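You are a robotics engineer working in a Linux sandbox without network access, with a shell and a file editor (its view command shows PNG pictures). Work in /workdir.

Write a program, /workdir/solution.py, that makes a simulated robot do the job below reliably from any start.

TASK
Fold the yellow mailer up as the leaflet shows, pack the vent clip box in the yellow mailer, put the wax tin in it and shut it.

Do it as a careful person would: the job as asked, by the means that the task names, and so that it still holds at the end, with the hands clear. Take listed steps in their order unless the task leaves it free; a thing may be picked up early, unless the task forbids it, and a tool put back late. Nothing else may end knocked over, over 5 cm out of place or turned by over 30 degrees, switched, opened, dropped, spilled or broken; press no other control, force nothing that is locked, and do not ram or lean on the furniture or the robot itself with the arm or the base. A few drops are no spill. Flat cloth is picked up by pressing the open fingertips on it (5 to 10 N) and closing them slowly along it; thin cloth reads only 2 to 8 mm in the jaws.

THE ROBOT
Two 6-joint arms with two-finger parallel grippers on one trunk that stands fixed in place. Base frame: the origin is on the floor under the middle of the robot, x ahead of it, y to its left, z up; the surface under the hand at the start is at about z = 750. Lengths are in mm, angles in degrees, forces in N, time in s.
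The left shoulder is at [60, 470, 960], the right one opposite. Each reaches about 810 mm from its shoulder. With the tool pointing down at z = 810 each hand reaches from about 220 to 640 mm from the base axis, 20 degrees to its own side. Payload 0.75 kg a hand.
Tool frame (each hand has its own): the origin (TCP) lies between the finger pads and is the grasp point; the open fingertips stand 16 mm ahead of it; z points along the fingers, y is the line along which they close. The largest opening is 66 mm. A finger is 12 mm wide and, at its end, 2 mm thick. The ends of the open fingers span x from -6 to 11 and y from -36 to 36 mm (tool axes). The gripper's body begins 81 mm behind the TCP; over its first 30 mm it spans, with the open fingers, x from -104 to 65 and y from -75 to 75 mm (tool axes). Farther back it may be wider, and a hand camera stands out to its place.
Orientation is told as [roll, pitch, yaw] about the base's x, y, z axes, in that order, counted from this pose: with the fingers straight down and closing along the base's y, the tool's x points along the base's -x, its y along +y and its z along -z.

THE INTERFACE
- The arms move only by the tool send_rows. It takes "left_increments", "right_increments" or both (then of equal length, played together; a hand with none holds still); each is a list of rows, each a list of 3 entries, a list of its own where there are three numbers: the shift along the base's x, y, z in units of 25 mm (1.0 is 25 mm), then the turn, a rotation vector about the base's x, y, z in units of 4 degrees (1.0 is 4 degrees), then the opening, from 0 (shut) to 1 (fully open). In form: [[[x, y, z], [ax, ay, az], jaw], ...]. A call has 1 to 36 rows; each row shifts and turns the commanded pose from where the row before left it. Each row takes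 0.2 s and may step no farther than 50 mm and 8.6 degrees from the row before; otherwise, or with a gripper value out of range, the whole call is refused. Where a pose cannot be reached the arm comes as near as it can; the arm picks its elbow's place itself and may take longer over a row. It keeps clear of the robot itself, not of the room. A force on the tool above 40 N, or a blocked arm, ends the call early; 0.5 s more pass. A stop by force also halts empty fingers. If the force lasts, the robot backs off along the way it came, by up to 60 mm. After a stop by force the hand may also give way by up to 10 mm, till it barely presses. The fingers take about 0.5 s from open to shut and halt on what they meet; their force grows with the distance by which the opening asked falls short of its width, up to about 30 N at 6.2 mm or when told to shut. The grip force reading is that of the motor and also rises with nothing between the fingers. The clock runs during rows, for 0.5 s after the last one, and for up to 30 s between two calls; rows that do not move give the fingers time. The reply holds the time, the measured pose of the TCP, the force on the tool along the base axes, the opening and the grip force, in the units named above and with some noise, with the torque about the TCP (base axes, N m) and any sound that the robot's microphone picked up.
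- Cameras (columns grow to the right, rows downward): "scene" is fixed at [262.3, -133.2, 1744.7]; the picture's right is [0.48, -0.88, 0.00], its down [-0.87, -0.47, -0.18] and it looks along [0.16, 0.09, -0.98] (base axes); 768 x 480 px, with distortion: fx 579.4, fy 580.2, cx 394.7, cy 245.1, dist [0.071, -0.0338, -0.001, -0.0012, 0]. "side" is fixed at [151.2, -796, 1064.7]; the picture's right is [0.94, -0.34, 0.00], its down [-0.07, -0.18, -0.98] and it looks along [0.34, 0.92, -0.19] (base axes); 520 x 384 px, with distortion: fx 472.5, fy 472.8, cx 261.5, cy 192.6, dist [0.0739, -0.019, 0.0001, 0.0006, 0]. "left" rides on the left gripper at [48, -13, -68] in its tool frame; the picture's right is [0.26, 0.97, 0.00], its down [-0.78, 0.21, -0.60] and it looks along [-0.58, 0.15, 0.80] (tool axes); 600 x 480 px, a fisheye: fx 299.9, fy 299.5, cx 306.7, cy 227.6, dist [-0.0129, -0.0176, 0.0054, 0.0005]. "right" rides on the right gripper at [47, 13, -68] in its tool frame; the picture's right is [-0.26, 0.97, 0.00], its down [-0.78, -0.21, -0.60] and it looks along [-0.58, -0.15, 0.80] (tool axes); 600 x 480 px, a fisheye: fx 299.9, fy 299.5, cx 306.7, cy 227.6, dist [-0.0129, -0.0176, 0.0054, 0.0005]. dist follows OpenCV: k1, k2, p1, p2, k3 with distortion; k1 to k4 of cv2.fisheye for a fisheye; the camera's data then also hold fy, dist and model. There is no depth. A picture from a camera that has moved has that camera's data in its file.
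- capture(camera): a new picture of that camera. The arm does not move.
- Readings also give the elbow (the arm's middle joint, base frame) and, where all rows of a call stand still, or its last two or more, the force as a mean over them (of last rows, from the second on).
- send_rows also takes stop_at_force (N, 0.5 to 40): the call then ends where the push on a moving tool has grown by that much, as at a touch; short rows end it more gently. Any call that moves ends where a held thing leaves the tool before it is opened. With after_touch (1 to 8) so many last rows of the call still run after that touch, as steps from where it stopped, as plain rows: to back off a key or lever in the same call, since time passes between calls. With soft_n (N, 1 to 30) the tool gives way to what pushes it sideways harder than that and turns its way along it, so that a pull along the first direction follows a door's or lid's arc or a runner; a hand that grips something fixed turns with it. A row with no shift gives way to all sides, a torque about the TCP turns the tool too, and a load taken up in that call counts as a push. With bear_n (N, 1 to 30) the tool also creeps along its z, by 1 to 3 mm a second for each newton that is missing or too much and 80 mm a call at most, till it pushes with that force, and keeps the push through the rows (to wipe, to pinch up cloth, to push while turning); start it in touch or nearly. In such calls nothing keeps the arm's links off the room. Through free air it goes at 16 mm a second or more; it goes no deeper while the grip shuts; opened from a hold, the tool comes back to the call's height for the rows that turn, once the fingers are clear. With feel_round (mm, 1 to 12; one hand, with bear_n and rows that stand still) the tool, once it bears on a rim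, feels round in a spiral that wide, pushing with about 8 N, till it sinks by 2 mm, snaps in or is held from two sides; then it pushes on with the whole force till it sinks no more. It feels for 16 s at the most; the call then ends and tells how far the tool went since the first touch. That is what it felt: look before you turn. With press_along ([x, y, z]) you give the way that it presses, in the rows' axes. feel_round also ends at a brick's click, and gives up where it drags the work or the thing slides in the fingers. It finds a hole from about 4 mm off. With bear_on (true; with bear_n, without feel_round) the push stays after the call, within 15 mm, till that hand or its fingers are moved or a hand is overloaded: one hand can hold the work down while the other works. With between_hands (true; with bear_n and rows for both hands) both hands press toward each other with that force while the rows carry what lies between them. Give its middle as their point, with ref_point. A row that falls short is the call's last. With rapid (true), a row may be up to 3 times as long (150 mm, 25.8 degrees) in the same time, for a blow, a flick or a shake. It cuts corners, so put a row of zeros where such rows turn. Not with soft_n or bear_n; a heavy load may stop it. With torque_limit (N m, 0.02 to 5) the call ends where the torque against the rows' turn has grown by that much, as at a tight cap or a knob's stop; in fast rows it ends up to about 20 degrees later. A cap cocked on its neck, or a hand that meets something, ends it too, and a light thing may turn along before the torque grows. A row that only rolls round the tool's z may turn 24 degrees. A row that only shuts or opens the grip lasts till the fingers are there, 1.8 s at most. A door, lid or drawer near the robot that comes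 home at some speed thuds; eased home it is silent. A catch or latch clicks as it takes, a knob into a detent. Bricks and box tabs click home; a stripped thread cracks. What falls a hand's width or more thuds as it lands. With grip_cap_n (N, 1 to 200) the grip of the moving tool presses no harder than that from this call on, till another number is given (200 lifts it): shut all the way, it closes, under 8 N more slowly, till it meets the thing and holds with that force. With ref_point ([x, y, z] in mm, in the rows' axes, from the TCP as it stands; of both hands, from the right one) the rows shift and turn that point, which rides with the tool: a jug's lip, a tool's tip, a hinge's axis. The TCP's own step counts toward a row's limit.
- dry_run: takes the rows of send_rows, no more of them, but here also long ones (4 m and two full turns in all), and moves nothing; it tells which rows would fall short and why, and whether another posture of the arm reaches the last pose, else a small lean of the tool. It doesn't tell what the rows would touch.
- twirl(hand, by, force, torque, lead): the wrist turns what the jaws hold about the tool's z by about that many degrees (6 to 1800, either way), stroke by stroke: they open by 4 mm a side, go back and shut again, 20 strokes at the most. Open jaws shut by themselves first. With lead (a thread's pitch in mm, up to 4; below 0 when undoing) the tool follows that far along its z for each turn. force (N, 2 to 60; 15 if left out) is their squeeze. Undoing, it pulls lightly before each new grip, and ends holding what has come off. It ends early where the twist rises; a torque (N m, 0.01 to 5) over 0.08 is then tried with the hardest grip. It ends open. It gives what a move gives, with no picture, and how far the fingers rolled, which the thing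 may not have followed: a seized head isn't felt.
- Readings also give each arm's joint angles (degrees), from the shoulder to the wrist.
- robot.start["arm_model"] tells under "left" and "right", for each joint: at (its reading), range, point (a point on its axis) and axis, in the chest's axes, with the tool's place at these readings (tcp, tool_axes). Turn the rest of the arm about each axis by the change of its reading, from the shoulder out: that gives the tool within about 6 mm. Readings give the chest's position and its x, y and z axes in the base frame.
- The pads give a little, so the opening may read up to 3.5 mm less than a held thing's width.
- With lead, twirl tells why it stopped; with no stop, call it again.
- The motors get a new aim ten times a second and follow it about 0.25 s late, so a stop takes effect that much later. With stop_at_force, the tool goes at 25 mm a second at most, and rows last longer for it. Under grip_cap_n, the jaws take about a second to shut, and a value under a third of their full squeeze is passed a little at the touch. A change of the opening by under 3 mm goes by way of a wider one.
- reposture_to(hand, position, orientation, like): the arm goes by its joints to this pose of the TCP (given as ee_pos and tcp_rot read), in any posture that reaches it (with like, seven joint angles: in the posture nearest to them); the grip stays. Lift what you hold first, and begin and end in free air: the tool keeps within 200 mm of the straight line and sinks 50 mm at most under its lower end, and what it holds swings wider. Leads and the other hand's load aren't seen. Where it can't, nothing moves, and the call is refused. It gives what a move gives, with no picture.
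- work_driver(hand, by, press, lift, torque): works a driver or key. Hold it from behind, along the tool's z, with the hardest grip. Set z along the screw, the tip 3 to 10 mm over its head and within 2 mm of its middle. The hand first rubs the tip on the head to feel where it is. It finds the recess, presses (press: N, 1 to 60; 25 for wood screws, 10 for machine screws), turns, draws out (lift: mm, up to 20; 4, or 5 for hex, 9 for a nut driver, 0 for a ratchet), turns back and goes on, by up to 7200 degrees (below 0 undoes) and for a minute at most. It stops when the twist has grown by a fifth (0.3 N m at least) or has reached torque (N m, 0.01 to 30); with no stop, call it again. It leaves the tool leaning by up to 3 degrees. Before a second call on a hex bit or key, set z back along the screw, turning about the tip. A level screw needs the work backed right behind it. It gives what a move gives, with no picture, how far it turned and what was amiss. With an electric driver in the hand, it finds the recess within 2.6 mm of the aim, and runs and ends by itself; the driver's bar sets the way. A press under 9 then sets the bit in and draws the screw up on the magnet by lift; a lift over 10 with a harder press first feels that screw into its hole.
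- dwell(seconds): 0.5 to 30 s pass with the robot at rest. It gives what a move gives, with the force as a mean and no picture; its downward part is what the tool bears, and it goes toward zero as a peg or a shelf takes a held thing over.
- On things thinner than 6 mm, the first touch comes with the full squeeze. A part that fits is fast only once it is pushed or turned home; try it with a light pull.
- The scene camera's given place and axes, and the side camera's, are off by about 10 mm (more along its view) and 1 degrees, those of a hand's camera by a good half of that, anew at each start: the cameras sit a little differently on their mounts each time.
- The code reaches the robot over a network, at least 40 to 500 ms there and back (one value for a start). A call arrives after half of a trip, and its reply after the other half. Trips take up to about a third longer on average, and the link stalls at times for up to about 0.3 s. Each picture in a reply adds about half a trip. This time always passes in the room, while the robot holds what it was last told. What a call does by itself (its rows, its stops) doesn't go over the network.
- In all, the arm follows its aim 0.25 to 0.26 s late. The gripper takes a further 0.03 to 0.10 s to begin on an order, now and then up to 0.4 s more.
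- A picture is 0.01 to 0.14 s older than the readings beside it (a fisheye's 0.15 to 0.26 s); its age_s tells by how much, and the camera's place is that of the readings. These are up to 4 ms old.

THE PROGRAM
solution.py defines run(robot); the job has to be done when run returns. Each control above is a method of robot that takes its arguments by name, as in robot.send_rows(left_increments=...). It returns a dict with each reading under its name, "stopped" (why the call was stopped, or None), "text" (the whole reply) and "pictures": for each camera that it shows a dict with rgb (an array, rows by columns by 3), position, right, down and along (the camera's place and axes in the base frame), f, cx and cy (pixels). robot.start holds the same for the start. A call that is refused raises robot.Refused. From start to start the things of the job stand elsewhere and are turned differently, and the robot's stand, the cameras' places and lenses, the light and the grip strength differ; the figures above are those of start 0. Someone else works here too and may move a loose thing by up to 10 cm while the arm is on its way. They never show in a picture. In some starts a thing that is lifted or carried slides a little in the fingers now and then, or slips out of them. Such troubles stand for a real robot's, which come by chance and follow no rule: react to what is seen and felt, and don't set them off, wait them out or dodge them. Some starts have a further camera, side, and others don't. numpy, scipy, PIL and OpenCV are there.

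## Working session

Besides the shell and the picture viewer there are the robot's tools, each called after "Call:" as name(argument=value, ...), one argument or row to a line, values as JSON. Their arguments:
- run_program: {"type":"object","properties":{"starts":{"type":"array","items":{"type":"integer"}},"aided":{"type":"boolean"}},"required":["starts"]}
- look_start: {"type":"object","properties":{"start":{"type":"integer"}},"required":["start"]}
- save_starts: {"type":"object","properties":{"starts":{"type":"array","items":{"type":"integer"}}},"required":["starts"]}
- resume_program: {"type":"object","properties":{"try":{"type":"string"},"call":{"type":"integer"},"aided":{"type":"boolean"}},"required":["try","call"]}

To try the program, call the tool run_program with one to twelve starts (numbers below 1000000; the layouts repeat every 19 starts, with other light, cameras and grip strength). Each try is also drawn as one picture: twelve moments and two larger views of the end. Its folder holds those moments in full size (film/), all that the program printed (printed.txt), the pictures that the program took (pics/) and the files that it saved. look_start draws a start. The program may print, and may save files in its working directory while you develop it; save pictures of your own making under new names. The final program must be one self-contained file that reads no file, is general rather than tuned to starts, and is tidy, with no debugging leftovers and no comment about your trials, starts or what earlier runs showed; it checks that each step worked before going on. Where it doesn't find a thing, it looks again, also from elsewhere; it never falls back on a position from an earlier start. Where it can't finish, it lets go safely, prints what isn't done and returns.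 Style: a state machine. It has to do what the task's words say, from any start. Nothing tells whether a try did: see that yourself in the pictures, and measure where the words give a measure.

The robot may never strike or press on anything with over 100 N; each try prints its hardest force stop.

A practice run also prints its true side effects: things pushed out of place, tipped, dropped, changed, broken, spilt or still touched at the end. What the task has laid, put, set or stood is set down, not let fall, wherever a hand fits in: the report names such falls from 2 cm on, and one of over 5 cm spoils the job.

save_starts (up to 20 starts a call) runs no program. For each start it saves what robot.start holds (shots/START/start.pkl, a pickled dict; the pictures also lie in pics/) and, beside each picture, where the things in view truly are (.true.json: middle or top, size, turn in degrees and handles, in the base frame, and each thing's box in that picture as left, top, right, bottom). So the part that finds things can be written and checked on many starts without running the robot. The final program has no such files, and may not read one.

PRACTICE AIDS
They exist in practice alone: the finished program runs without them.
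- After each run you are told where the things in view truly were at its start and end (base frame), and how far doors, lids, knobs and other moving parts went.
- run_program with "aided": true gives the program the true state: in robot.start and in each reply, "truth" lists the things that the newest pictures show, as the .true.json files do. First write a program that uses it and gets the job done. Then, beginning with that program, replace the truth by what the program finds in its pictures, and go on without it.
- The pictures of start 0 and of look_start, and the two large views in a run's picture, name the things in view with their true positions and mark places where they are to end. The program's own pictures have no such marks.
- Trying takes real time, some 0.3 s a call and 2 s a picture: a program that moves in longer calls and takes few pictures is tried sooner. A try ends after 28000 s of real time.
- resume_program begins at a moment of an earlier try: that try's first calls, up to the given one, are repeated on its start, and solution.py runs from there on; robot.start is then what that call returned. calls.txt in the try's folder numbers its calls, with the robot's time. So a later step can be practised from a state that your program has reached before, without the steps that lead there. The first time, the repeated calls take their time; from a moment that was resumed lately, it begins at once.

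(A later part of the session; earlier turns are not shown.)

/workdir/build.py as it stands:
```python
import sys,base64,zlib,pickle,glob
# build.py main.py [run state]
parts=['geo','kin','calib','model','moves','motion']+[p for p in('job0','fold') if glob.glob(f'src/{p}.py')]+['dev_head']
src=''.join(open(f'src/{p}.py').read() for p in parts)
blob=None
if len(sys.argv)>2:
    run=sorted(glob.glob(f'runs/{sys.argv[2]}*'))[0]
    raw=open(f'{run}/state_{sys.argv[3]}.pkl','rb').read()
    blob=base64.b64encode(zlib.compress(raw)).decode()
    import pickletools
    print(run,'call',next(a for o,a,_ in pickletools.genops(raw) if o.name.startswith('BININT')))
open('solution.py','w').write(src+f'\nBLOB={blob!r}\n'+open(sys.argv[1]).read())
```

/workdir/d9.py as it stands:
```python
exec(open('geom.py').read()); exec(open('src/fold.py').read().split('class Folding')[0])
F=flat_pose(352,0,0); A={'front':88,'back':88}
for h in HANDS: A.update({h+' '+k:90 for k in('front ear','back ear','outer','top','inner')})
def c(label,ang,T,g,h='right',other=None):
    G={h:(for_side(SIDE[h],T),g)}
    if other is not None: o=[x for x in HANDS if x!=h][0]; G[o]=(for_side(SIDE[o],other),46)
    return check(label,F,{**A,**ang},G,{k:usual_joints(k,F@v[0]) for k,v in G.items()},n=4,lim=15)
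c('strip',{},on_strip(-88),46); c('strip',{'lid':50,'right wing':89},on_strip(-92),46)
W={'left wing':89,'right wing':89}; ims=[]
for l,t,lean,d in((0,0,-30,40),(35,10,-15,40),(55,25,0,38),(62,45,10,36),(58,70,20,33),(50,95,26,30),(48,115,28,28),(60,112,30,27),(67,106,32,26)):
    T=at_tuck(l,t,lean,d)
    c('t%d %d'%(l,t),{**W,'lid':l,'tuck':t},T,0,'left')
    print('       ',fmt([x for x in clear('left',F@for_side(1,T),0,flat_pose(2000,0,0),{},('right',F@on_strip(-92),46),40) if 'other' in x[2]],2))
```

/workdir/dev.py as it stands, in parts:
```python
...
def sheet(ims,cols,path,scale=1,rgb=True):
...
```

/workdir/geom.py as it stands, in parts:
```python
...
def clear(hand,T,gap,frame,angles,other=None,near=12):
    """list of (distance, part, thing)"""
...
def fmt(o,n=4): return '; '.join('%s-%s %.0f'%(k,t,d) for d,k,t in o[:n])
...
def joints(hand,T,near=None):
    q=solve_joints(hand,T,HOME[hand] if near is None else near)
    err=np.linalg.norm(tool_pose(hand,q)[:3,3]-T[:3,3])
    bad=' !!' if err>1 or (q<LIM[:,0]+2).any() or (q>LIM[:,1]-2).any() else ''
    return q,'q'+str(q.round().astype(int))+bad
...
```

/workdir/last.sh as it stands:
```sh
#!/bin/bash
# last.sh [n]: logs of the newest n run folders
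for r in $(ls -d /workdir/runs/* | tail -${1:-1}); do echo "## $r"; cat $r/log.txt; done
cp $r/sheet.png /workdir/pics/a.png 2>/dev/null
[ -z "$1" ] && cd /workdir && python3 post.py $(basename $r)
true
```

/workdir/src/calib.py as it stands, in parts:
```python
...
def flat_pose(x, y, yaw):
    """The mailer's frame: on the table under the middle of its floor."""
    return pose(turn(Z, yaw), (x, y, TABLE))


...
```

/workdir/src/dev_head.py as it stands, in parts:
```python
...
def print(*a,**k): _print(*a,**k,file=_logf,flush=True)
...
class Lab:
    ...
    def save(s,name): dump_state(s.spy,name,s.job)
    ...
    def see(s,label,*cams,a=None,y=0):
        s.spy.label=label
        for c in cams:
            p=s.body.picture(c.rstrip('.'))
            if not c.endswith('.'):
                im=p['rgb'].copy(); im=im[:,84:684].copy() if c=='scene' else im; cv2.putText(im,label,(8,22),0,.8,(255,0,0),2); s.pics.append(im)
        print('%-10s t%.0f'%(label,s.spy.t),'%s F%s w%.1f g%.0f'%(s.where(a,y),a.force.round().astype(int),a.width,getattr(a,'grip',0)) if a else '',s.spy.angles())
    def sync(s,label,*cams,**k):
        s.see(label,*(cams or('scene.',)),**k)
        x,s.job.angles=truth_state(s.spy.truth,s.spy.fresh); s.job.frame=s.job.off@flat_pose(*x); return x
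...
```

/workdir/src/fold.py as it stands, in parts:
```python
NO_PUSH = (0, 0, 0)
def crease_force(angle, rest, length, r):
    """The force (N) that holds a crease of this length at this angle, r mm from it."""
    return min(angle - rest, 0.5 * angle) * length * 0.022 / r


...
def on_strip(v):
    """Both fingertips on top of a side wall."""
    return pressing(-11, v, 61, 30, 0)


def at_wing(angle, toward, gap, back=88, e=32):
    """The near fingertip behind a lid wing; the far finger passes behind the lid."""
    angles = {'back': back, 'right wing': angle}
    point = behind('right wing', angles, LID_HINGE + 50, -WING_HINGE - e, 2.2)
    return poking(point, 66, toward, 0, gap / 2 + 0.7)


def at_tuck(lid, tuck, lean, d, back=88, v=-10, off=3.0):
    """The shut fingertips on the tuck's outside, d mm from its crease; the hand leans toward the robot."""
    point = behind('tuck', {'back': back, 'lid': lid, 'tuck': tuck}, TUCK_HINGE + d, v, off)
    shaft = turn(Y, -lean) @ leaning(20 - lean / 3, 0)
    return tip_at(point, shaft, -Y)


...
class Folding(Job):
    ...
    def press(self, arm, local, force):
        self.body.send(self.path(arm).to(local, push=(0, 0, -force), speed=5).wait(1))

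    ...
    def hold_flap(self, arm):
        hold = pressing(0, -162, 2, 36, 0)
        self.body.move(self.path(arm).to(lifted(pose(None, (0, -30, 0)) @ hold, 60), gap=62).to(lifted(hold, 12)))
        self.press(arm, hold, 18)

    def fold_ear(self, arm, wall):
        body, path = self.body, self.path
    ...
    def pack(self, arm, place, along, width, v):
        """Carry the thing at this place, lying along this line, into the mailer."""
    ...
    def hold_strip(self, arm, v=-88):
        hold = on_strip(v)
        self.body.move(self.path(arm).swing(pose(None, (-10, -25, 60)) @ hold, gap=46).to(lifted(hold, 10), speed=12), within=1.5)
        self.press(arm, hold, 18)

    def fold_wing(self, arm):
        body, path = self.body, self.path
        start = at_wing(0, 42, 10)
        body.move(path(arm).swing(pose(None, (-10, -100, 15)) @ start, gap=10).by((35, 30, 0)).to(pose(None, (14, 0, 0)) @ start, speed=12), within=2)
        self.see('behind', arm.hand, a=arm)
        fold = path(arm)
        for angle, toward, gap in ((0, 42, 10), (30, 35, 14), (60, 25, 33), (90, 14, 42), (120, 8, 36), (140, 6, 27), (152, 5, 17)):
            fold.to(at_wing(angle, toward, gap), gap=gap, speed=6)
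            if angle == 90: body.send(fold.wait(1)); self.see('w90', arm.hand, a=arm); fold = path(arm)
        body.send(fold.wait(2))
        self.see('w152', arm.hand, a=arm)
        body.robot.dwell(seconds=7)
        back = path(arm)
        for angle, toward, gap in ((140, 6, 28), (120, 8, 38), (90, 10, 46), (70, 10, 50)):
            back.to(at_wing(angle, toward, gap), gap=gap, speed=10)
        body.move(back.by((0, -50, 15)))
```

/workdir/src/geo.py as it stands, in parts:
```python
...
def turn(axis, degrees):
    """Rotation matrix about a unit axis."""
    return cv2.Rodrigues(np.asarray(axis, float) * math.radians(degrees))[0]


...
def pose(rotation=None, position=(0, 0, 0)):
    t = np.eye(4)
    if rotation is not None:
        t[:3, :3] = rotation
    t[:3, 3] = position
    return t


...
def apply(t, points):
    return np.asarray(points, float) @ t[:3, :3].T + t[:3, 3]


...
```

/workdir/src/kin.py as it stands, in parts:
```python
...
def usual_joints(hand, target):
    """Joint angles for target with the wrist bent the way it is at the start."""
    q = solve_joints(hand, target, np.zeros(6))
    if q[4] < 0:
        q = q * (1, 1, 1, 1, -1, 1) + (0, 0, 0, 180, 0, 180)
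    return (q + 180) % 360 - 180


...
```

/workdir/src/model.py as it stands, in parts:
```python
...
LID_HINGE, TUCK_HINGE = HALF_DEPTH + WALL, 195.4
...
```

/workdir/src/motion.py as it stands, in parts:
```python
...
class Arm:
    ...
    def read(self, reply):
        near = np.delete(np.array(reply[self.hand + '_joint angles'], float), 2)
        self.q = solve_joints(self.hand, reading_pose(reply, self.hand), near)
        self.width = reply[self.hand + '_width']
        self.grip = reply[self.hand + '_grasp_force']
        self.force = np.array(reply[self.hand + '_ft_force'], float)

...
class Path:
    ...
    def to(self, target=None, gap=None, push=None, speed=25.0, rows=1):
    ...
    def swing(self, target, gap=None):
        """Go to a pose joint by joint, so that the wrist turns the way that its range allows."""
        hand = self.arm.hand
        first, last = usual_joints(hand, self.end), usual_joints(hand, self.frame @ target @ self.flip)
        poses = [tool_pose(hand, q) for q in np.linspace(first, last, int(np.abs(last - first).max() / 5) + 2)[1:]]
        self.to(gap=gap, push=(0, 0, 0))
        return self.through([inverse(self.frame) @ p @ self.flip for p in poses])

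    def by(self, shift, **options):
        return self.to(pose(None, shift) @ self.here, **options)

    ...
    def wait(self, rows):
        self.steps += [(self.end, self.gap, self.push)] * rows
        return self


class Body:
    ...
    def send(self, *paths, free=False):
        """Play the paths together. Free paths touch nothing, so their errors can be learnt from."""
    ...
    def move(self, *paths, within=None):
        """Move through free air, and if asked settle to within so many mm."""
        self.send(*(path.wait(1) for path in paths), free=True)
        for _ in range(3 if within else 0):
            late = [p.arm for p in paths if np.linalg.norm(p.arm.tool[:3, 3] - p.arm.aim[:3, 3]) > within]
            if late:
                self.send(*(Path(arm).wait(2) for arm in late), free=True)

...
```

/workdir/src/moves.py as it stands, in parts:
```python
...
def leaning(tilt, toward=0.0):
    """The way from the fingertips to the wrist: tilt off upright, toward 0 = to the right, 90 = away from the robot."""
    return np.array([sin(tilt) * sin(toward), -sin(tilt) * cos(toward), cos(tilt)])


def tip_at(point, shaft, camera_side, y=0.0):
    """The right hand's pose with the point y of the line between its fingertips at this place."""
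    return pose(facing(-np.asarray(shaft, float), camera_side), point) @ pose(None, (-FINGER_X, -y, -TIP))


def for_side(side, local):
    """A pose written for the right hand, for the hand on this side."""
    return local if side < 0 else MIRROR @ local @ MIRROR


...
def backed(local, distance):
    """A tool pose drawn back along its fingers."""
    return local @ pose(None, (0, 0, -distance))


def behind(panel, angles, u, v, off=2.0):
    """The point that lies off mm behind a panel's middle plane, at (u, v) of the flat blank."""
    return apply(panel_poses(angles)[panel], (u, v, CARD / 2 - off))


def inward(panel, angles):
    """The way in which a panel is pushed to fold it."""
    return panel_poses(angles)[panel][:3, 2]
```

```bash
cd /workdir; ./last.sh | cut -c1-260
```

```text
## /workdir/runs/041_start14
start      t0  M[357.1 -13.   -2.4] F? 87 B? 87 LFE 89 LBE 89 LO 90 LT 84 LI 95 RFE 89 RBE 89 RO 90 RT 84 RI 96
pick [  30.8   30.2  109.   -24.2   31.3 -113.5] [  62.5   42.2   77.1  -18.4   53.7 -109.2]
over       t432 [101.4 299.4  41.6] F[-6  5  3] w65.5 g0 M[357.1 -13.   -2.4] F 87 B? 87 LFE? 89 LBE 89 LO? 90 LT? 84 LI? 95 RFE 89 RBE 89 RO 90 RT 84 RI 96
held       t437 [101.8 298.    6.9] F[ 3 -2  6] w44.2 g33 M[357.2 -13.   -2.4] F 87 B? 87 LFE? 89 LBE 89 LO 90 LT? 84 LI? 95 RFE 89 RBE? 89 RO 90 RT 84 RI 96
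above      t446 [ 2.6 30.6 86.1] F[-6  9  0] w44.2 g33 M[357.3 -12.9  -2.4] F 87 B 88 LFE 89 LBE 89 LO 90 LT 84 LI 95 RFE? 89 RBE? 89 RO? 89 RT 84 RI 96
put        t453 [ 2.  31.3  8.9] F[ 0 -1  3] w51.1 g0 M[357.1 -12.9  -2.5] F 87 B 88 LFE 89 LBE 89 LO 90 LT 84 LI 95 RFE 89 RBE? 89 RO 90 RT? 85 RI 96
packed     t458  M[357.1 -13.   -2.5] F? 87 B? 87 LFE 89 LBE 89 LO 90 LT 84 LI 95 RFE 89 RBE 89 RO 90 RT 84 RI 96
pick [  45.2   21.6  126.4  -32.1   23.  -106.1] [  61.8   39.5   82.2  -19.4   52.1 -105.2]
over       t476 [   4.6 -227.5   41.2] F[-5 -3  2] w65.7 g0 M[357.1 -13.   -2.5] F? 87 B? 87 LFE 89 LBE 89 LO 90 LT 84 LI 95 RFE 89 RBE 89 RO 90 RT 84 RI 96
held       t481 [   5.6 -226.4    6.4] F[1 1 2] w0.0 g25 M[357.  -13.   -2.5] F? 87 B? 87 LFE 89 LBE 89 LO 90 LT 84 LI 95 RFE 89 RBE 89 RO 90 RT 84 RI 96
above      t493 [  1.6 -25.2  85.9] F[-3 -8  1] w0.0 g25 M[357.1 -13.1  -2.5] F 87 B 88 LFE? 89 LBE? 89 LO? 89 LT 84 LI 95 RFE 89 RBE 89 RO 90 RT 84 RI 96
put        t503 [  3.7 -26.   10.6] F[-4 -7  1] w59.8 g0 M[357.1 -12.1  -2.6] F 87 B 88 LFE 89 LBE 89 LO 90 LT? 85 LI 95 RFE 89 RBE 89 RO 90 RT 84 RI 96
packed     t508  M[357.1 -12.3  -2.5] F? 87 B? 87 LFE 89 LBE 89 LO 90 LT 84 LI 95 RFE 89 RBE 89 RO 90 RT 84 RI 96
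[361.0, 25.0, 761.0] -3.0 [419.0, -205.0, 758.0]
== state packed call 227
behind     t530 [  71.9 -109.9  111. ] F[-10  -4   3] w10.2 g0 M[357.5 -12.9  -2.8] F 87 B 88 LFE 90 LBE 90 LO 90 LT 84 LI 95 RFE? 89 RBE 89 RO 90 RT 84 RI? 96
w90        t534 [ 56.4 -92.7 113.8] F[11 -1 -6] w41.3 g0 M[356.1 -12.9  -3.7] F 87 B? 91 LID 5 LFE? 90 LBE 90 LO 90 LT 84 LI 95 LW -4 RFE? 89 RBE 89 RO 90 RT 84 RI 96 RW 13
w152       t537 [ 47.7 -58.7 113.1] F[ 8  3 -4] w16.2 g0 M[349.  -15.1  -8. ] F? 87 B 91 LID 3 LFE? 90 LBE 90 LO 90 LT 84 LI 95 RFE? 89 RBE 89 RO? 89 RT 84 RI 96 RW 7
wing       t549  M[341.2 -17.3 -12.3] F 87 B 91 LFE 89 LBE 89 LO 90 LT 84 LI 95 RFE? 89 RBE 89 RO 90 RT 84 RI? 96 RW 4
== state wing1 call 241
```

View /workdir/pics/a.png

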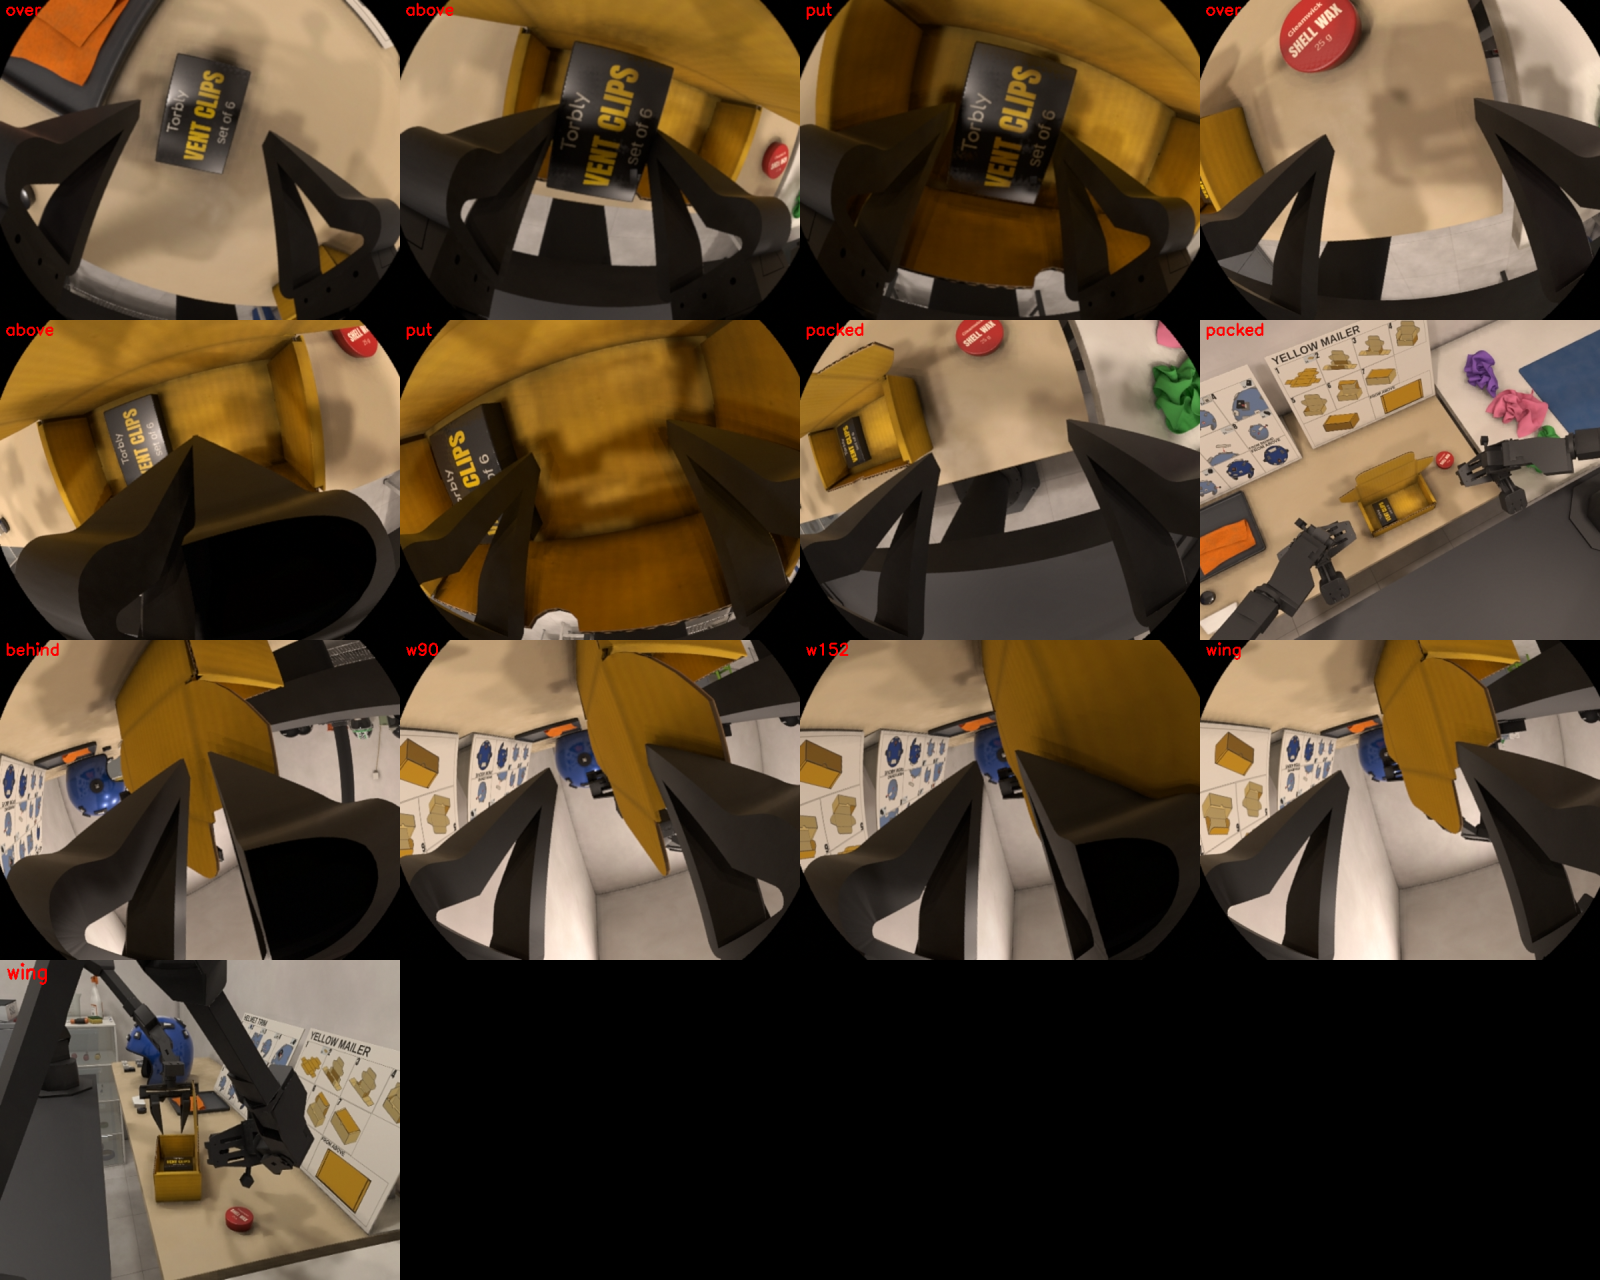

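```bash
cd /workdir; cat > d10.py <<'E'
exec(open('d9.py').read().split("c('strip',{}")[0])
def on_lid(v,lean,cam,r=72,back=88):
    return tip_at(behind('lid',{'back':back},LID_HINGE+r,v,0),turn(Y,90-back)@leaning(lean,0),cam)
for cam in (Y,-Y):
  for lean in (15,25,35,45):
    for v in(0,-30,-55):
        c('%d %d %d'%(cam[1],lean,v),{},on_lid(v,lean,cam),3,'left')
E
python3 d10.py | sed 's/f[+-]-lid[^;]*;//g' | cut -c1-200; grep -n "" runs/041*/calls.txt | sed -n '200,216p' | cut -c1-120
```

```text
1 15 0    l q[ 50  42  58  12  70 137] |   f+-tuck[195  -6] 1; f--tuck[195  -6] 1
1 15 -30  l q[ 47  37  68  13  66 133] |   f+-tuck[195  24] 1; f--tuck[195  24] 1
1 15 -55  l q[ 45  33  75  13  64 131] |   f+-tuck[195  49] 1; f--tuck[195  49] 1
1 25 0    l q[ 47  37  71  22  57 128] |   f--tuck[195  -3] 1; f+-tuck[195  -3] 1
1 25 -30  l q[ 45  32  78  23  55 124] |   f--tuck[195  27] 1; f+-tuck[195  27] 1
1 25 -55  l q[ 43  29  84  24  54 121] |   f--tuck[195  52] 1; f+-tuck[195  52] 1
1 35 0    l q[ 45  33  80  36  47 115] | rail-tuck[247  69] -1;   f--tuck[195   0] 1
1 35 -30  l q[ 42  30  87  38  46 110] |   f--tuck[195  30] 1; f+-tuck[195  30] 1
1 35 -55  l q[ 40  27  92  40  46 106] |   f--tuck[195  55] 1; f+-tuck[195  55] 1
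1 45 0    l q[42 32 88 55 42 96] | rail-tuck[242  75] -3;   f--tuck[195   3] 1
1 45 -30  l q[39 29 94 57 42 91] |   f--tuck[195  33] 1; f+-tuck[195  33] 1
1 45 -55  l q[37 26 98 59 43 87] |   f--tuck[195  58] 1; f+-tuck[195  58] 1
-1 15 0   l q[ 50  43  56  12  71 -43] |   cube-tuck[239  75] 1; f+-tuck[195  -8] 1
-1 15 -30 l q[ 48  38  66  12  67 -46] |   f+-tuck[195  22] 1; f--tuck[195  22] 1
-1 15 -55 l q[ 46  34  73  13  65 -48] |   f+-tuck[195  47] 1; f--tuck[195  47] 1
-1 25 0   l q[ 48  37  69  21  58 -51] |   cube-tuck[230  77] 1; f+-tuck[195  -5] 1
-1 25 -30 l q[ 45  33  76  23  56 -55] |   f+-tuck[195  25] 1; f--tuck[195  25] 1
-1 25 -55 l q[ 43  30  82  24  54 -58] |   f+-tuck[195  50] 1; f--tuck[195  50] 1
-1 35 0   l q[ 45  34  79  35  48 -64] | rail-tuck[247  69] -1;   cube-tuck[221  77] 1
-1 35 -30 l q[ 42  30  85  37  47 -69] |   f+-tuck[195  28] 1; f--tuck[195  28] 1
-1 35 -55 l q[ 40  27  90  39  47 -73] |   f+-tuck[195  53] 1; f--tuck[195  53] 1
-1 45 0   l q[ 43  32  87  54  42 -82] | rail-tuck[242  75] -3;   f+-tuck[195   1] 1
-1 45 -30 l q[ 40  29  93  56  42 -87] |   f+-tuck[195  31] 1; f--tuck[195  31] 1
-1 45 -55 l q[ 37  26  97  58  43 -91] |   f+-tuck[195  56] 1; f--tuck[195  56] 1
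200:200 452.6 s send_rows
201:201 453.0 s capture
202:202 457.9 s send_rows
203:203 458.3 s capture
204:204 467.3 s send_rows
205:205 470.0 s send_rows
206:206 472.9 s send_rows
207:207 474.2 s send_rows
208:208 475.6 s send_rows
209:209 476.0 s capture
210:210 478.5 s send_rows
211:211 481.0 s send_rows
212:212 481.4 s capture
213:213 484.9 s send_rows
214:214 488.9 s send_rows
215:215 490.1 s send_rows
216:216 491.4 s send_rows
```

```bash
cd /workdir; python3 - <<'E'
s=open('src/fold.py').read()
s=s.replace('''def at_wing(''','''def on_lid(back=88):
    """The upright lid between the fingers, which reach down past the tuck."""
    return tip_at(behind('lid', {'back': back}, LID_HINGE + 72, -22, 0), turn(Y, 90 - back) @ leaning(25, 0), -Y)


def at_wing(''')
s=s.replace('''    def fold_wing(self, arm):''','''    def hold_lid(self, arm):
        body, path, hold = self.body, self.path, on_lid()
        body.move(path(arm).swing(pose(None, (-10, -60, 10)) @ backed(hold, 105), gap=40).to(backed(hold, 100)).to(hold, speed=15), within=1.5)
        body.send(path(arm).to(gap=0, rows=3).wait(2).to(push=(0, 0, -12), rows=3).wait(1))

    def leave_lid(self, arm):
        self.body.move(self.path(arm).to(push=NO_PUSH, rows=2).to(gap=30, rows=2).to(backed(on_lid(), 100), speed=15).by((0, -110, 0)))

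    def fold_wing(self, arm):''')
s=s.replace("""        body.move(path(arm).swing(pose(None, (-10, -100, 15)) @ start, gap=10).by((35, 30, 0))""","""        body.move(path(arm).swing(pose(None, (-10, -100, 15)) @ start, gap=10).by((35, 30, 0))""")
s=s.replace("if angle == 90: body.send(fold.wait(1)); self.see('w90', arm.hand, a=arm)","if angle in(30,90): body.send(fold.wait(1)); self.see('w%d'%angle, arm.hand, a=arm)")
open('src/fold.py','w').write(s)
E
cat > exp25.py <<'E'
def main(lab,body,L,R):
    job=lab.job; path=job.path; lab.sync('start','left.','right.')
    T=lab.spy.truth; t=T['wax tin']
    job.pack(R,apply(job.off,t['centre'])[:2],[turn(Z,k)@X for k in range(0,360,20)],54,-26); lab.sync('packed','right.','scene.')
    print(T['vent clip box']['centre'],T['vent clip box']['yaw'],T['wax tin']['centre']); lab.save('packed')
    job.hold_lid(L); lab.sync('lid','side',a=L); job.fold_wing(R); lab.sync('wing','right','side'); lab.save('wing1')
E
python3 build.py exp25.py 041 packed
```

```text
runs/041_start14 call 227
```

Call:
resume_program(
  try="041_start14",
  call=227,
  aided=true,
)

```text
start 14: the program ran to its end; ended at 523 s after 12 calls; force stops 1, the hardest at 40 N; side effects: none; picture: runs/042_start14/film.png
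truly, at the start (base frame, mm): yellow mailer middle [370.0, 50.0, 751.0], turned -90.0 degrees; vent clip box middle [470.0, 282.0, 758.0], turned 16.0 degrees; yellow mailer inside top [374.0, 50.0, 753.0], turned -90.0 degrees; wax tin middle [354.0, -222.0, 758.0], turned -72.0 degrees; yellow mailer left inner wall middle [370.0, 238.0, 751.0], turned to -0.0 degrees (shut 90.0, open 0.0); yellow mailer left wall top middle [370.0, 206.0, 751.0], turned to -0.0 degrees (shut 90.0, open 0.0); yellow mailer left outer wall middle [370.0, 173.0, 751.0], turned to -0.0 degrees (shut 90.0, open 0.0); yellow mailer left front ear middle [296.0, 160.0, 751.0], turned to -0.0 degrees (shut 90.0, open 0.0); yellow mailer left back ear middle [445.0, 160.0, 751.0], turned to 0.0 degrees (shut 90.0, open 0.0); yellow mailer right front ear middle [296.0, -60.0, 751.0], turned to -0.0 degrees (shut 90.0, open 0.0); yellow mailer right outer wall middle [370.0, -73.0, 751.0], turned to -0.0 degrees (shut 90.0, open 0.0); yellow mailer right wall top middle [370.0, -106.0, 751.0], turned to -0.0 degrees (shut 90.0, open 0.0); pivot cap middle [315.0, 415.0, 756.0], turned -90.0 degrees; yellow mailer right inner wall middle [370.0, -138.0, 751.0], turned to -0.0 degrees (shut 90.0, open 0.0); yellow mailer front wall middle [294.0, 50.0, 751.0], turned to 0.0 degrees (shut 90.0, open 0.0); yellow mailer left lid wing middle [520.0, 153.0, 751.0], turned to 0.0 degrees (shut 90.0, open 0.0)
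truly, at the end (base frame, mm): yellow mailer middle [363.0, -8.0, 751.0], turned -99.0 degrees; vent clip box middle [370.0, 24.0, 761.0], turned -9.0 degrees; yellow mailer inside top [367.0, -8.0, 753.0], turned -99.0 degrees; wax tin middle [419.0, -204.0, 758.0], turned -65.0 degrees; yellow mailer right lid wing middle [396.0, -118.0, 855.0], turned to -0.1 degrees (shut 90.0, open 0.0); yellow mailer right back ear middle [376.0, -101.0, 780.0], turned to 89.4 degrees (shut 90.0, open 0.0); yellow mailer right outer wall middle [348.0, -100.0, 781.0], turned to 89.5 degrees (shut 90.0, open 0.0); yellow mailer right wall top middle [348.0, -97.0, 811.0], turned to 83.6 degrees (shut 90.0, open 0.0); yellow mailer right inner wall middle [349.0, -93.0, 783.0], turned to 95.7 degrees (shut 90.0, open 0.0); yellow mailer left lid wing middle [428.0, 86.0, 855.0], turned to 1.1 degrees (shut 90.0, open 0.0); yellow mailer left wall top middle [377.0, 81.0, 811.0], turned to 84.0 degrees (shut 90.0, open 0.0); yellow mailer right front ear middle [321.0, -92.0, 780.0], turned to 89.3 degrees (shut 90.0, open 0.0); yellow mailer left front ear middle [349.0, 86.0, 780.0], turned to 89.3 degrees (shut 90.0, open 0.0); yellow mailer left outer wall middle [377.0, 85.0, 781.0], turned to 89.5 degrees (shut 90.0, open 0.0); yellow mailer left inner wall middle [376.0, 78.0, 783.0], turned to 95.2 degrees (shut 90.0, open 0.0); yellow mailer back wall middle [410.0, -15.0, 781.0], turned to 87.8 degrees (shut 90.0, open 0.0)
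truly, parts that move: yellow mailer left inner wall turns from 90 (shut) to 0 (open) degrees: -0 at the start, -0 to 95.2 on the way, 95.2 at the end; yellow mailer left wall top turns from 90 (shut) to 0 (open) degrees: -0 at the start, -0 to 84 on the way, 84 at the end; yellow mailer left outer wall turns from 90 (shut) to 0 (open) degrees: -0 at the start, -0 to 89.5 on the way, 89.5 at the end; yellow mailer left front ear turns from 90 (shut) to 0 (open) degrees: -0 at the start, -0 to 89.3 on the way, 89.3 at the end; yellow mailer left back ear turns from 90 (shut) to 0 (open) degrees: 0 at the start, 0 to 89.4 on the way, 89.4 at the end; yellow mailer right front ear turns from 90 (shut) to 0 (open) degrees: -0 at the start, -0 to 89.3 on the way, 89.3 at the end; yellow mailer right outer wall turns from 90 (shut) to 0 (open) degrees: -0 at the start, -0 to 89.5 on the way, 89.5 at the end; yellow mailer right wall top turns from 90 (shut) to 0 (open) degrees: -0 at the start, -0 to 83.6 on the way, 83.6 at the end
```

```bash
cd /workdir; ./last.sh | sed -E 's/ (LFE|LBE|RFE|RBE|LO|RO|LT|RT|LI|RI)\?? [0-9]+//g' | cut -c1-260
```

```text
## /workdir/runs/042_start14
start      t0  M[357.5 -10.   -2.9] F? 87 B? 87
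pick [ 44.2  32.4 104.5 -25.1  38.3 -96.6] [  62.    40.1   81.2  -19.3   52.8 -104.9]
over       t516 [  71.3 -190.4   42.2] F[2 2 2] w66.1 g0 M[353.9  -8.3  -5.5] F? 87 B 88
   ! 235 stopped in row 2 (right hand): the force on the tool passed its limit at 40 N (the readings are from after the stop); the commanded pose is now the measured one
TROUBLE a move ended early (stopped in row 2 (right hand): the force on the tool passed its limit at 40 N (the readings are from after the stop); the commanded pose is now the measured one)
trouble    t521  M[362.9  -7.8  -9. ] F? 86 B 88
  ~231 start r: f-b-right wing -13@10/12; f--right wing -7@10/12; rail-right wing -5@10/12  
  ~232 start r: f-b-right wing -13@0/2; rail-right wing -5@0/2  
  ~234 over r: f-b-right wing -13@0/6; rail-right wing -12@4/6; f--right wing 1@2/6  
```

View /workdir/pics/a.png

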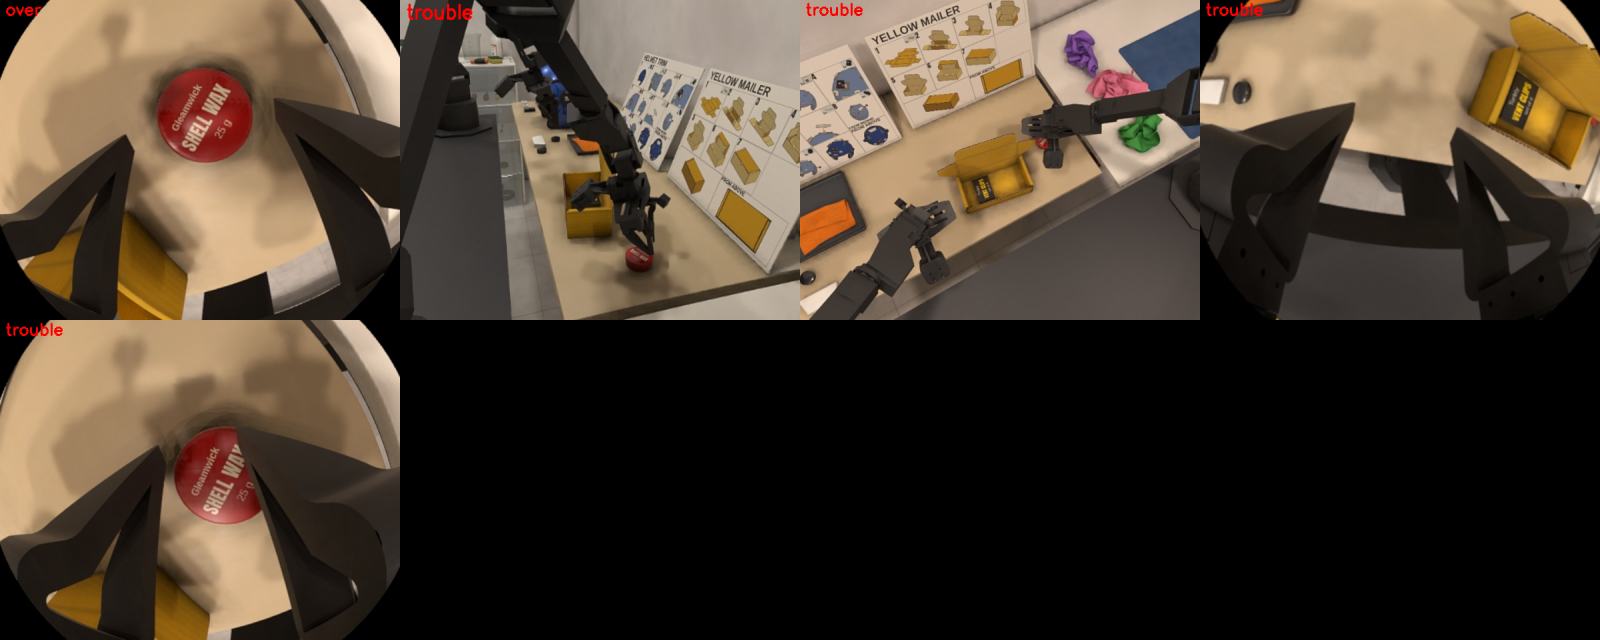

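```bash
cd /workdir; cat > exp25.py <<'E'
def main(lab,body,L,R):
    job=lab.job; path=job.path; lab.sync('start','left.','right.')
    job.hold_lid(L); lab.sync('lid','side',a=L); job.fold_wing(R); lab.sync('wing','right','side'); lab.save('wing1')
E
cat > last.sh <<'E'
#!/bin/bash
# last.sh [n]: logs of the newest n run folders
for r in $(ls -d /workdir/runs/* | tail -${1:-1}); do echo "## $r"; cat $r/log.txt | sed -E 's/ (LFE|LBE|RFE|RBE|LO|RO)\?? (88|89|90|91)//g; s/ (LT|RT|LI|RI)\?? (8[3-9]|9[0-6])//g' | cut -c1-260; done
cp $r/sheet.png /workdir/pics/a.png 2>/dev/null
[ -z "$1" ] && cd /workdir && python3 post.py $(basename $r)
true
E
python3 build.py exp25.py 041 packed
```

```text
runs/041_start14 call 227
```

Call:
resume_program(
  try="041_start14",
  call=227,
  aided=true,
)

```text
start 14: the program ran to its end; ended at 557 s after 20 calls; force stops 0; side effects: mailer lid is still touched; picture: runs/043_start14/film.png
truly, at the start (base frame, mm): yellow mailer middle [370.0, 50.0, 751.0], turned -90.0 degrees; vent clip box middle [470.0, 282.0, 758.0], turned 16.0 degrees; yellow mailer inside top [374.0, 50.0, 753.0], turned -90.0 degrees; wax tin middle [354.0, -222.0, 758.0], turned -72.0 degrees; yellow mailer left inner wall middle [370.0, 238.0, 751.0], turned to -0.0 degrees (shut 90.0, open 0.0); yellow mailer left wall top middle [370.0, 206.0, 751.0], turned to -0.0 degrees (shut 90.0, open 0.0); yellow mailer left outer wall middle [370.0, 173.0, 751.0], turned to -0.0 degrees (shut 90.0, open 0.0); yellow mailer left front ear middle [296.0, 160.0, 751.0], turned to -0.0 degrees (shut 90.0, open 0.0); yellow mailer left back ear middle [445.0, 160.0, 751.0], turned to 0.0 degrees (shut 90.0, open 0.0); yellow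 mailer right front ear middle [296.0, -60.0, 751.0], turned to -0.0 degrees (shut 90.0, open 0.0); yellow mailer right outer wall middle [370.0, -73.0, 751.0], turned to -0.0 degrees (shut 90.0, open 0.0); yellow mailer right wall top middle [370.0, -106.0, 751.0], turned to -0.0 degrees (shut 90.0, open 0.0); pivot cap middle [315.0, 415.0, 756.0], turned -90.0 degrees; yellow mailer right inner wall middle [370.0, -138.0, 751.0], turned to -0.0 degrees (shut 90.0, open 0.0); yellow mailer front wall middle [294.0, 50.0, 751.0], turned to 0.0 degrees (shut 90.0, open 0.0); yellow mailer left lid wing middle [520.0, 153.0, 751.0], turned to 0.0 degrees (shut 90.0, open 0.0)
truly, at the end (base frame, mm): yellow mailer middle [356.0, -4.0, 752.0], turned -93.0 degrees; vent clip box middle [360.0, 28.0, 762.0], turned -3.0 degrees; yellow mailer inside top [360.0, -5.0, 753.0], turned -93.0 degrees; wax tin middle [419.0, -204.0, 758.0], turned -65.0 degrees; yellow mailer tuck flap middle [410.0, -7.0, 926.0], turned to 0.0 degrees (shut 90.0, open 0.0); yellow mailer lid middle [407.0, -7.0, 855.0], turned to 0.7 degrees (shut 90.0, open 0.0); yellow mailer right lid wing middle [381.0, -89.0, 856.0], turned to 87.0 degrees (shut 90.0, open 0.0); yellow mailer left lid wing middle [412.0, 96.0, 855.0], turned to 1.1 degrees (shut 90.0, open 0.0); yellow mailer right wall top middle [351.0, -94.0, 811.0], turned to 83.6 degrees (shut 90.0, open 0.0); yellow mailer left wall top middle [361.0, 86.0, 811.0], turned to 84.0 degrees (shut 90.0, open 0.0); yellow mailer back wall middle [404.0, -7.0, 781.0], turned to 87.5 degrees (shut 90.0, open 0.0); yellow mailer right back ear middle [378.0, -96.0, 780.0], turned to 89.4 degrees (shut 90.0, open 0.0); yellow mailer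 right outer wall middle [351.0, -98.0, 781.0], turned to 89.5 degrees (shut 90.0, open 0.0); yellow mailer right inner wall middle [351.0, -91.0, 783.0], turned to 95.7 degrees (shut 90.0, open 0.0); yellow mailer left inner wall middle [361.0, 82.0, 783.0], turned to 95.2 degrees (shut 90.0, open 0.0); yellow mailer left outer wall middle [361.0, 89.0, 781.0], turned to 89.5 degrees (shut 90.0, open 0.0)
truly, parts that move: yellow mailer left inner wall turns from 90 (shut) to 0 (open) degrees: -0 at the start, -0 to 95.2 on the way, 95.2 at the end; yellow mailer left wall top turns from 90 (shut) to 0 (open) degrees: -0 at the start, -0 to 84 on the way, 84 at the end; yellow mailer left outer wall turns from 90 (shut) to 0 (open) degrees: -0 at the start, -0 to 89.5 on the way, 89.5 at the end; yellow mailer left front ear turns from 90 (shut) to 0 (open) degrees: -0 at the start, -0 to 89.3 on the way, 89.3 at the end; yellow mailer left back ear turns from 90 (shut) to 0 (open) degrees: 0 at the start, 0 to 89.4 on the way, 89.4 at the end; yellow mailer right front ear turns from 90 (shut) to 0 (open) degrees: -0 at the start, -0 to 89.3 on the way, 89.3 at the end; yellow mailer right outer wall turns from 90 (shut) to 0 (open) degrees: -0 at the start, -0 to 89.5 on the way, 89.5 at the end; yellow mailer right wall top turns from 90 (shut) to 0 (open) degrees: -0 at the start, -0 to 83.6 on the way, 83.6 at the end
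```

```bash
cd /workdir; ./last.sh
```

```text
## /workdir/runs/043_start14
start      t0  M[357.5 -10.   -2.9] F? 87 B? 87
lid        t522 [ 49.8  24.3 131.7] F[  9 -11   8] w1.9 g33 M[356.5  -8.5  -2.8] F 87 B 88
behind     t535 [  72.3 -110.3  111.8] F[13  5 -5] w10.6 g0 M[356.5  -7.8  -2.8] F? 87 B 88
w30        t538 [  46.8 -110.8  110.8] F[13  3 -5] w14.0 g0 M[354.7  -6.7  -4. ] F? 88 B 88 RW 17
w90        t541 [ 40.5 -82.5 110.9] F[ 9  1 -4] w42.3 g0 M[353.8  -5.3  -4.7] F? 88 B 88 RW 80
w152       t544 [ 43.1 -57.  110. ] F[ 7  2 -5] w17.7 g0 M[355.9  -4.3  -3.2] F? 86 B 88 RW 148
wing       t556  M[355.7  -4.1  -3.3] F? 87 B 88 RW 87
== state wing1 call 247
```

View /workdir/pics/a.png

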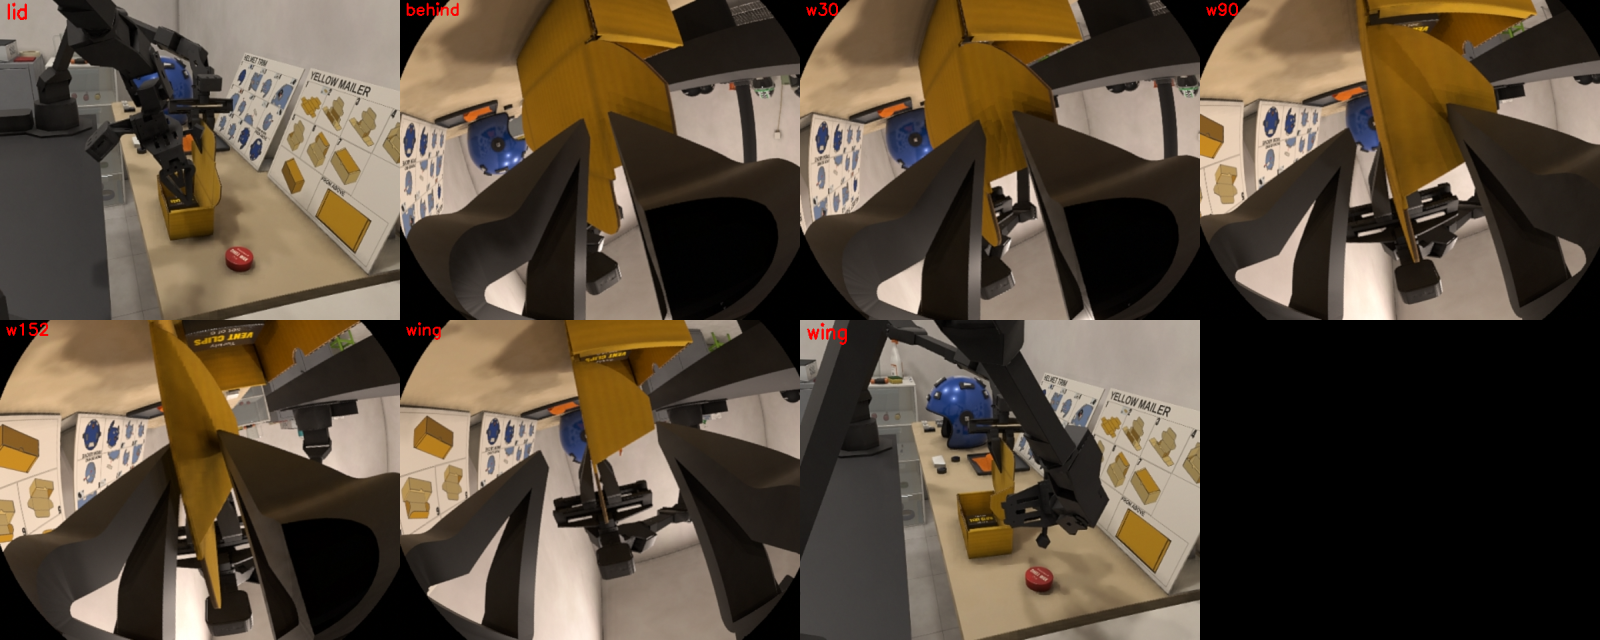

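```bash
cd /workdir; cat > d11.py <<'E'
exec(open('d9.py').read().split("c('strip',{}")[0])
W={'left wing':92,'right wing':92}; ims=[]
for v in(-10,15,30):
  o=[]
  for l,t,lean,d in((0,0,-30,40),(35,10,-15,40),(55,25,0,38),(62,45,10,36),(58,70,20,33),(50,95,26,30),(48,115,28,28),(60,112,30,27),(67,106,32,26)):
    T=at_tuck(l,t,lean,d,v=v)
    q,txt=joints('right',F@T,usual_joints('right',F@T))
    o.append(fmt([x for x in clear('right',F@T,0,flat_pose(2000,0,0),{},('left',F@for_side(1,on_strip(-92)),46),60) if 'other' in x[2]],1)+txt[-3:].strip('0123456789] '))
  print(v,o)
E
python3 d11.py
```

```text
-10 ['f+-other d405 45', 'f--other d405 42', 'd405-other d405 20', 'd405-other d405 30', 'rail-other d405 34', 'rail-other d405 32-', 'd405-other d405 27-', 'd405-other f- 31', 'd405-other f- 28']
15 ['f+-other d405 43', 'f--other d405 24', 'd405-other d405 10', 'rail-other d405 22', 'rail-other d405 19', 'rail-other d405 18-', 'rail-other d405 13-', 'rail-other d405 16', 'rail-other d405 18']
30 ['f+-other d405 43!!', 'f--other d405 14', 'd405-other d405 5', 'rail-other d405 13', 'rail-other d405 10', 'rail-other d405 8-', 'rail-other d405 5-', 'rail-other d405 7', 'rail-other d405 8']
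```

```bash
cd /workdir; python3 - <<'E'
s=open('src/fold.py').read()
s=s.replace("(140, 6, 27), (152, 5, 17)):\n            fold.to","(140, 6, 26), (156, 5, 12)):\n            fold.to")
s=s.replace("if angle in(30,90): body.send(fold.wait(1)); self.see('w%d'%angle, arm.hand, a=arm); fold = path(arm)\n","")
s=s.replace("            \n","").replace("                    body.send(fold.wait(2))","        body.send(fold.wait(2))")
s=s.replace("self.see('behind', arm.hand, a=arm)","self.see('behind', arm.hand+'.', a=arm)")
s=s.replace("self.press(arm, hold, 18)\n\n    def hold_lid","self.press(arm, hold, 22)\n\n    def hold_lid")
s+='''
    def close_lid(self, arm):
        body, path = self.body, self.path
        start = at_tuck(0, 0, -30, 40, v=5)
        body.move(path(arm).swing(pose(None, (25, -90, 35)) @ start, gap=0).to(pose(None, (14, 0, 5)) @ start, speed=15), within=2)
        self.see('behind', arm.hand, a=arm)
        for key in ((0, 0, -30, 40), (35, 10, -15, 40), (55, 25, 0, 38), (62, 45, 10, 36), (58, 70, 20, 33), (50, 95, 26, 30), (48, 115, 28, 28), (60, 112, 30, 27), (67, 106, 32, 26)):
            lid, tuck, _, d = key
            force = crease_force(tuck, 0, 153, d) * inward('tuck', {'back': 88, 'lid': lid, 'tuck': tuck})
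            body.send(path(arm).to(at_tuck(*key, v=5), push=force, speed=5).wait(1))
            if lid: self.see('%d %d' % key[:2], 'side', arm.hand + '.', a=arm)
'''
open('src/fold.py','w').write(s)
E
sed -n '/def fold_wing/,/def close_lid/p' src/fold.py
cat > exp26.py <<'E'
def main(lab,body,L,R):
    job=lab.job; path=job.path; lab.sync('start','left.','right.')
    body.move(path(R).by((-40,-60,40))); job.leave_lid(L); lab.sync('left','left.','right.')
    job.hold_lid(R); lab.sync('lid','side.',a=R); job.fold_wing(L); lab.sync('wing','left'); lab.save('wing2')
    body.move(path(L).by((-40,-40,40))); job.leave_lid(R); lab.sync('left','left.','right.'); job.hold_strip(L,-92); lab.sync('strip','left',a=L); lab.save('strip')
    job.close_lid(R); lab.save('tucked')
E
python3 build.py exp26.py 043 wing1
```

```text
    def fold_wing(self, arm):
        body, path = self.body, self.path
        start = at_wing(0, 42, 10)
        body.move(path(arm).swing(pose(None, (-10, -100, 15)) @ start, gap=10).by((35, 30, 0)).to(pose(None, (14, 0, 0)) @ start, speed=12), within=2)
        self.see('behind', arm.hand+'.', a=arm)
        fold = path(arm)
        for angle, toward, gap in ((0, 42, 10), (30, 35, 14), (60, 25, 33), (90, 14, 42), (120, 8, 36), (140, 6, 26), (156, 5, 12)):
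            fold.to(at_wing(angle, toward, gap), gap=gap, speed=6)
        body.send(fold.wait(2))
        self.see('w152', arm.hand, a=arm)
        body.robot.dwell(seconds=7)
        back = path(arm)
        for angle, toward, gap in ((140, 6, 28), (120, 8, 38), (90, 10, 46), (70, 10, 50)):
            back.to(at_wing(angle, toward, gap), gap=gap, speed=10)
        body.move(back.by((0, -50, 15)))

    def close_lid(self, arm):
runs/043_start14 call 247
```

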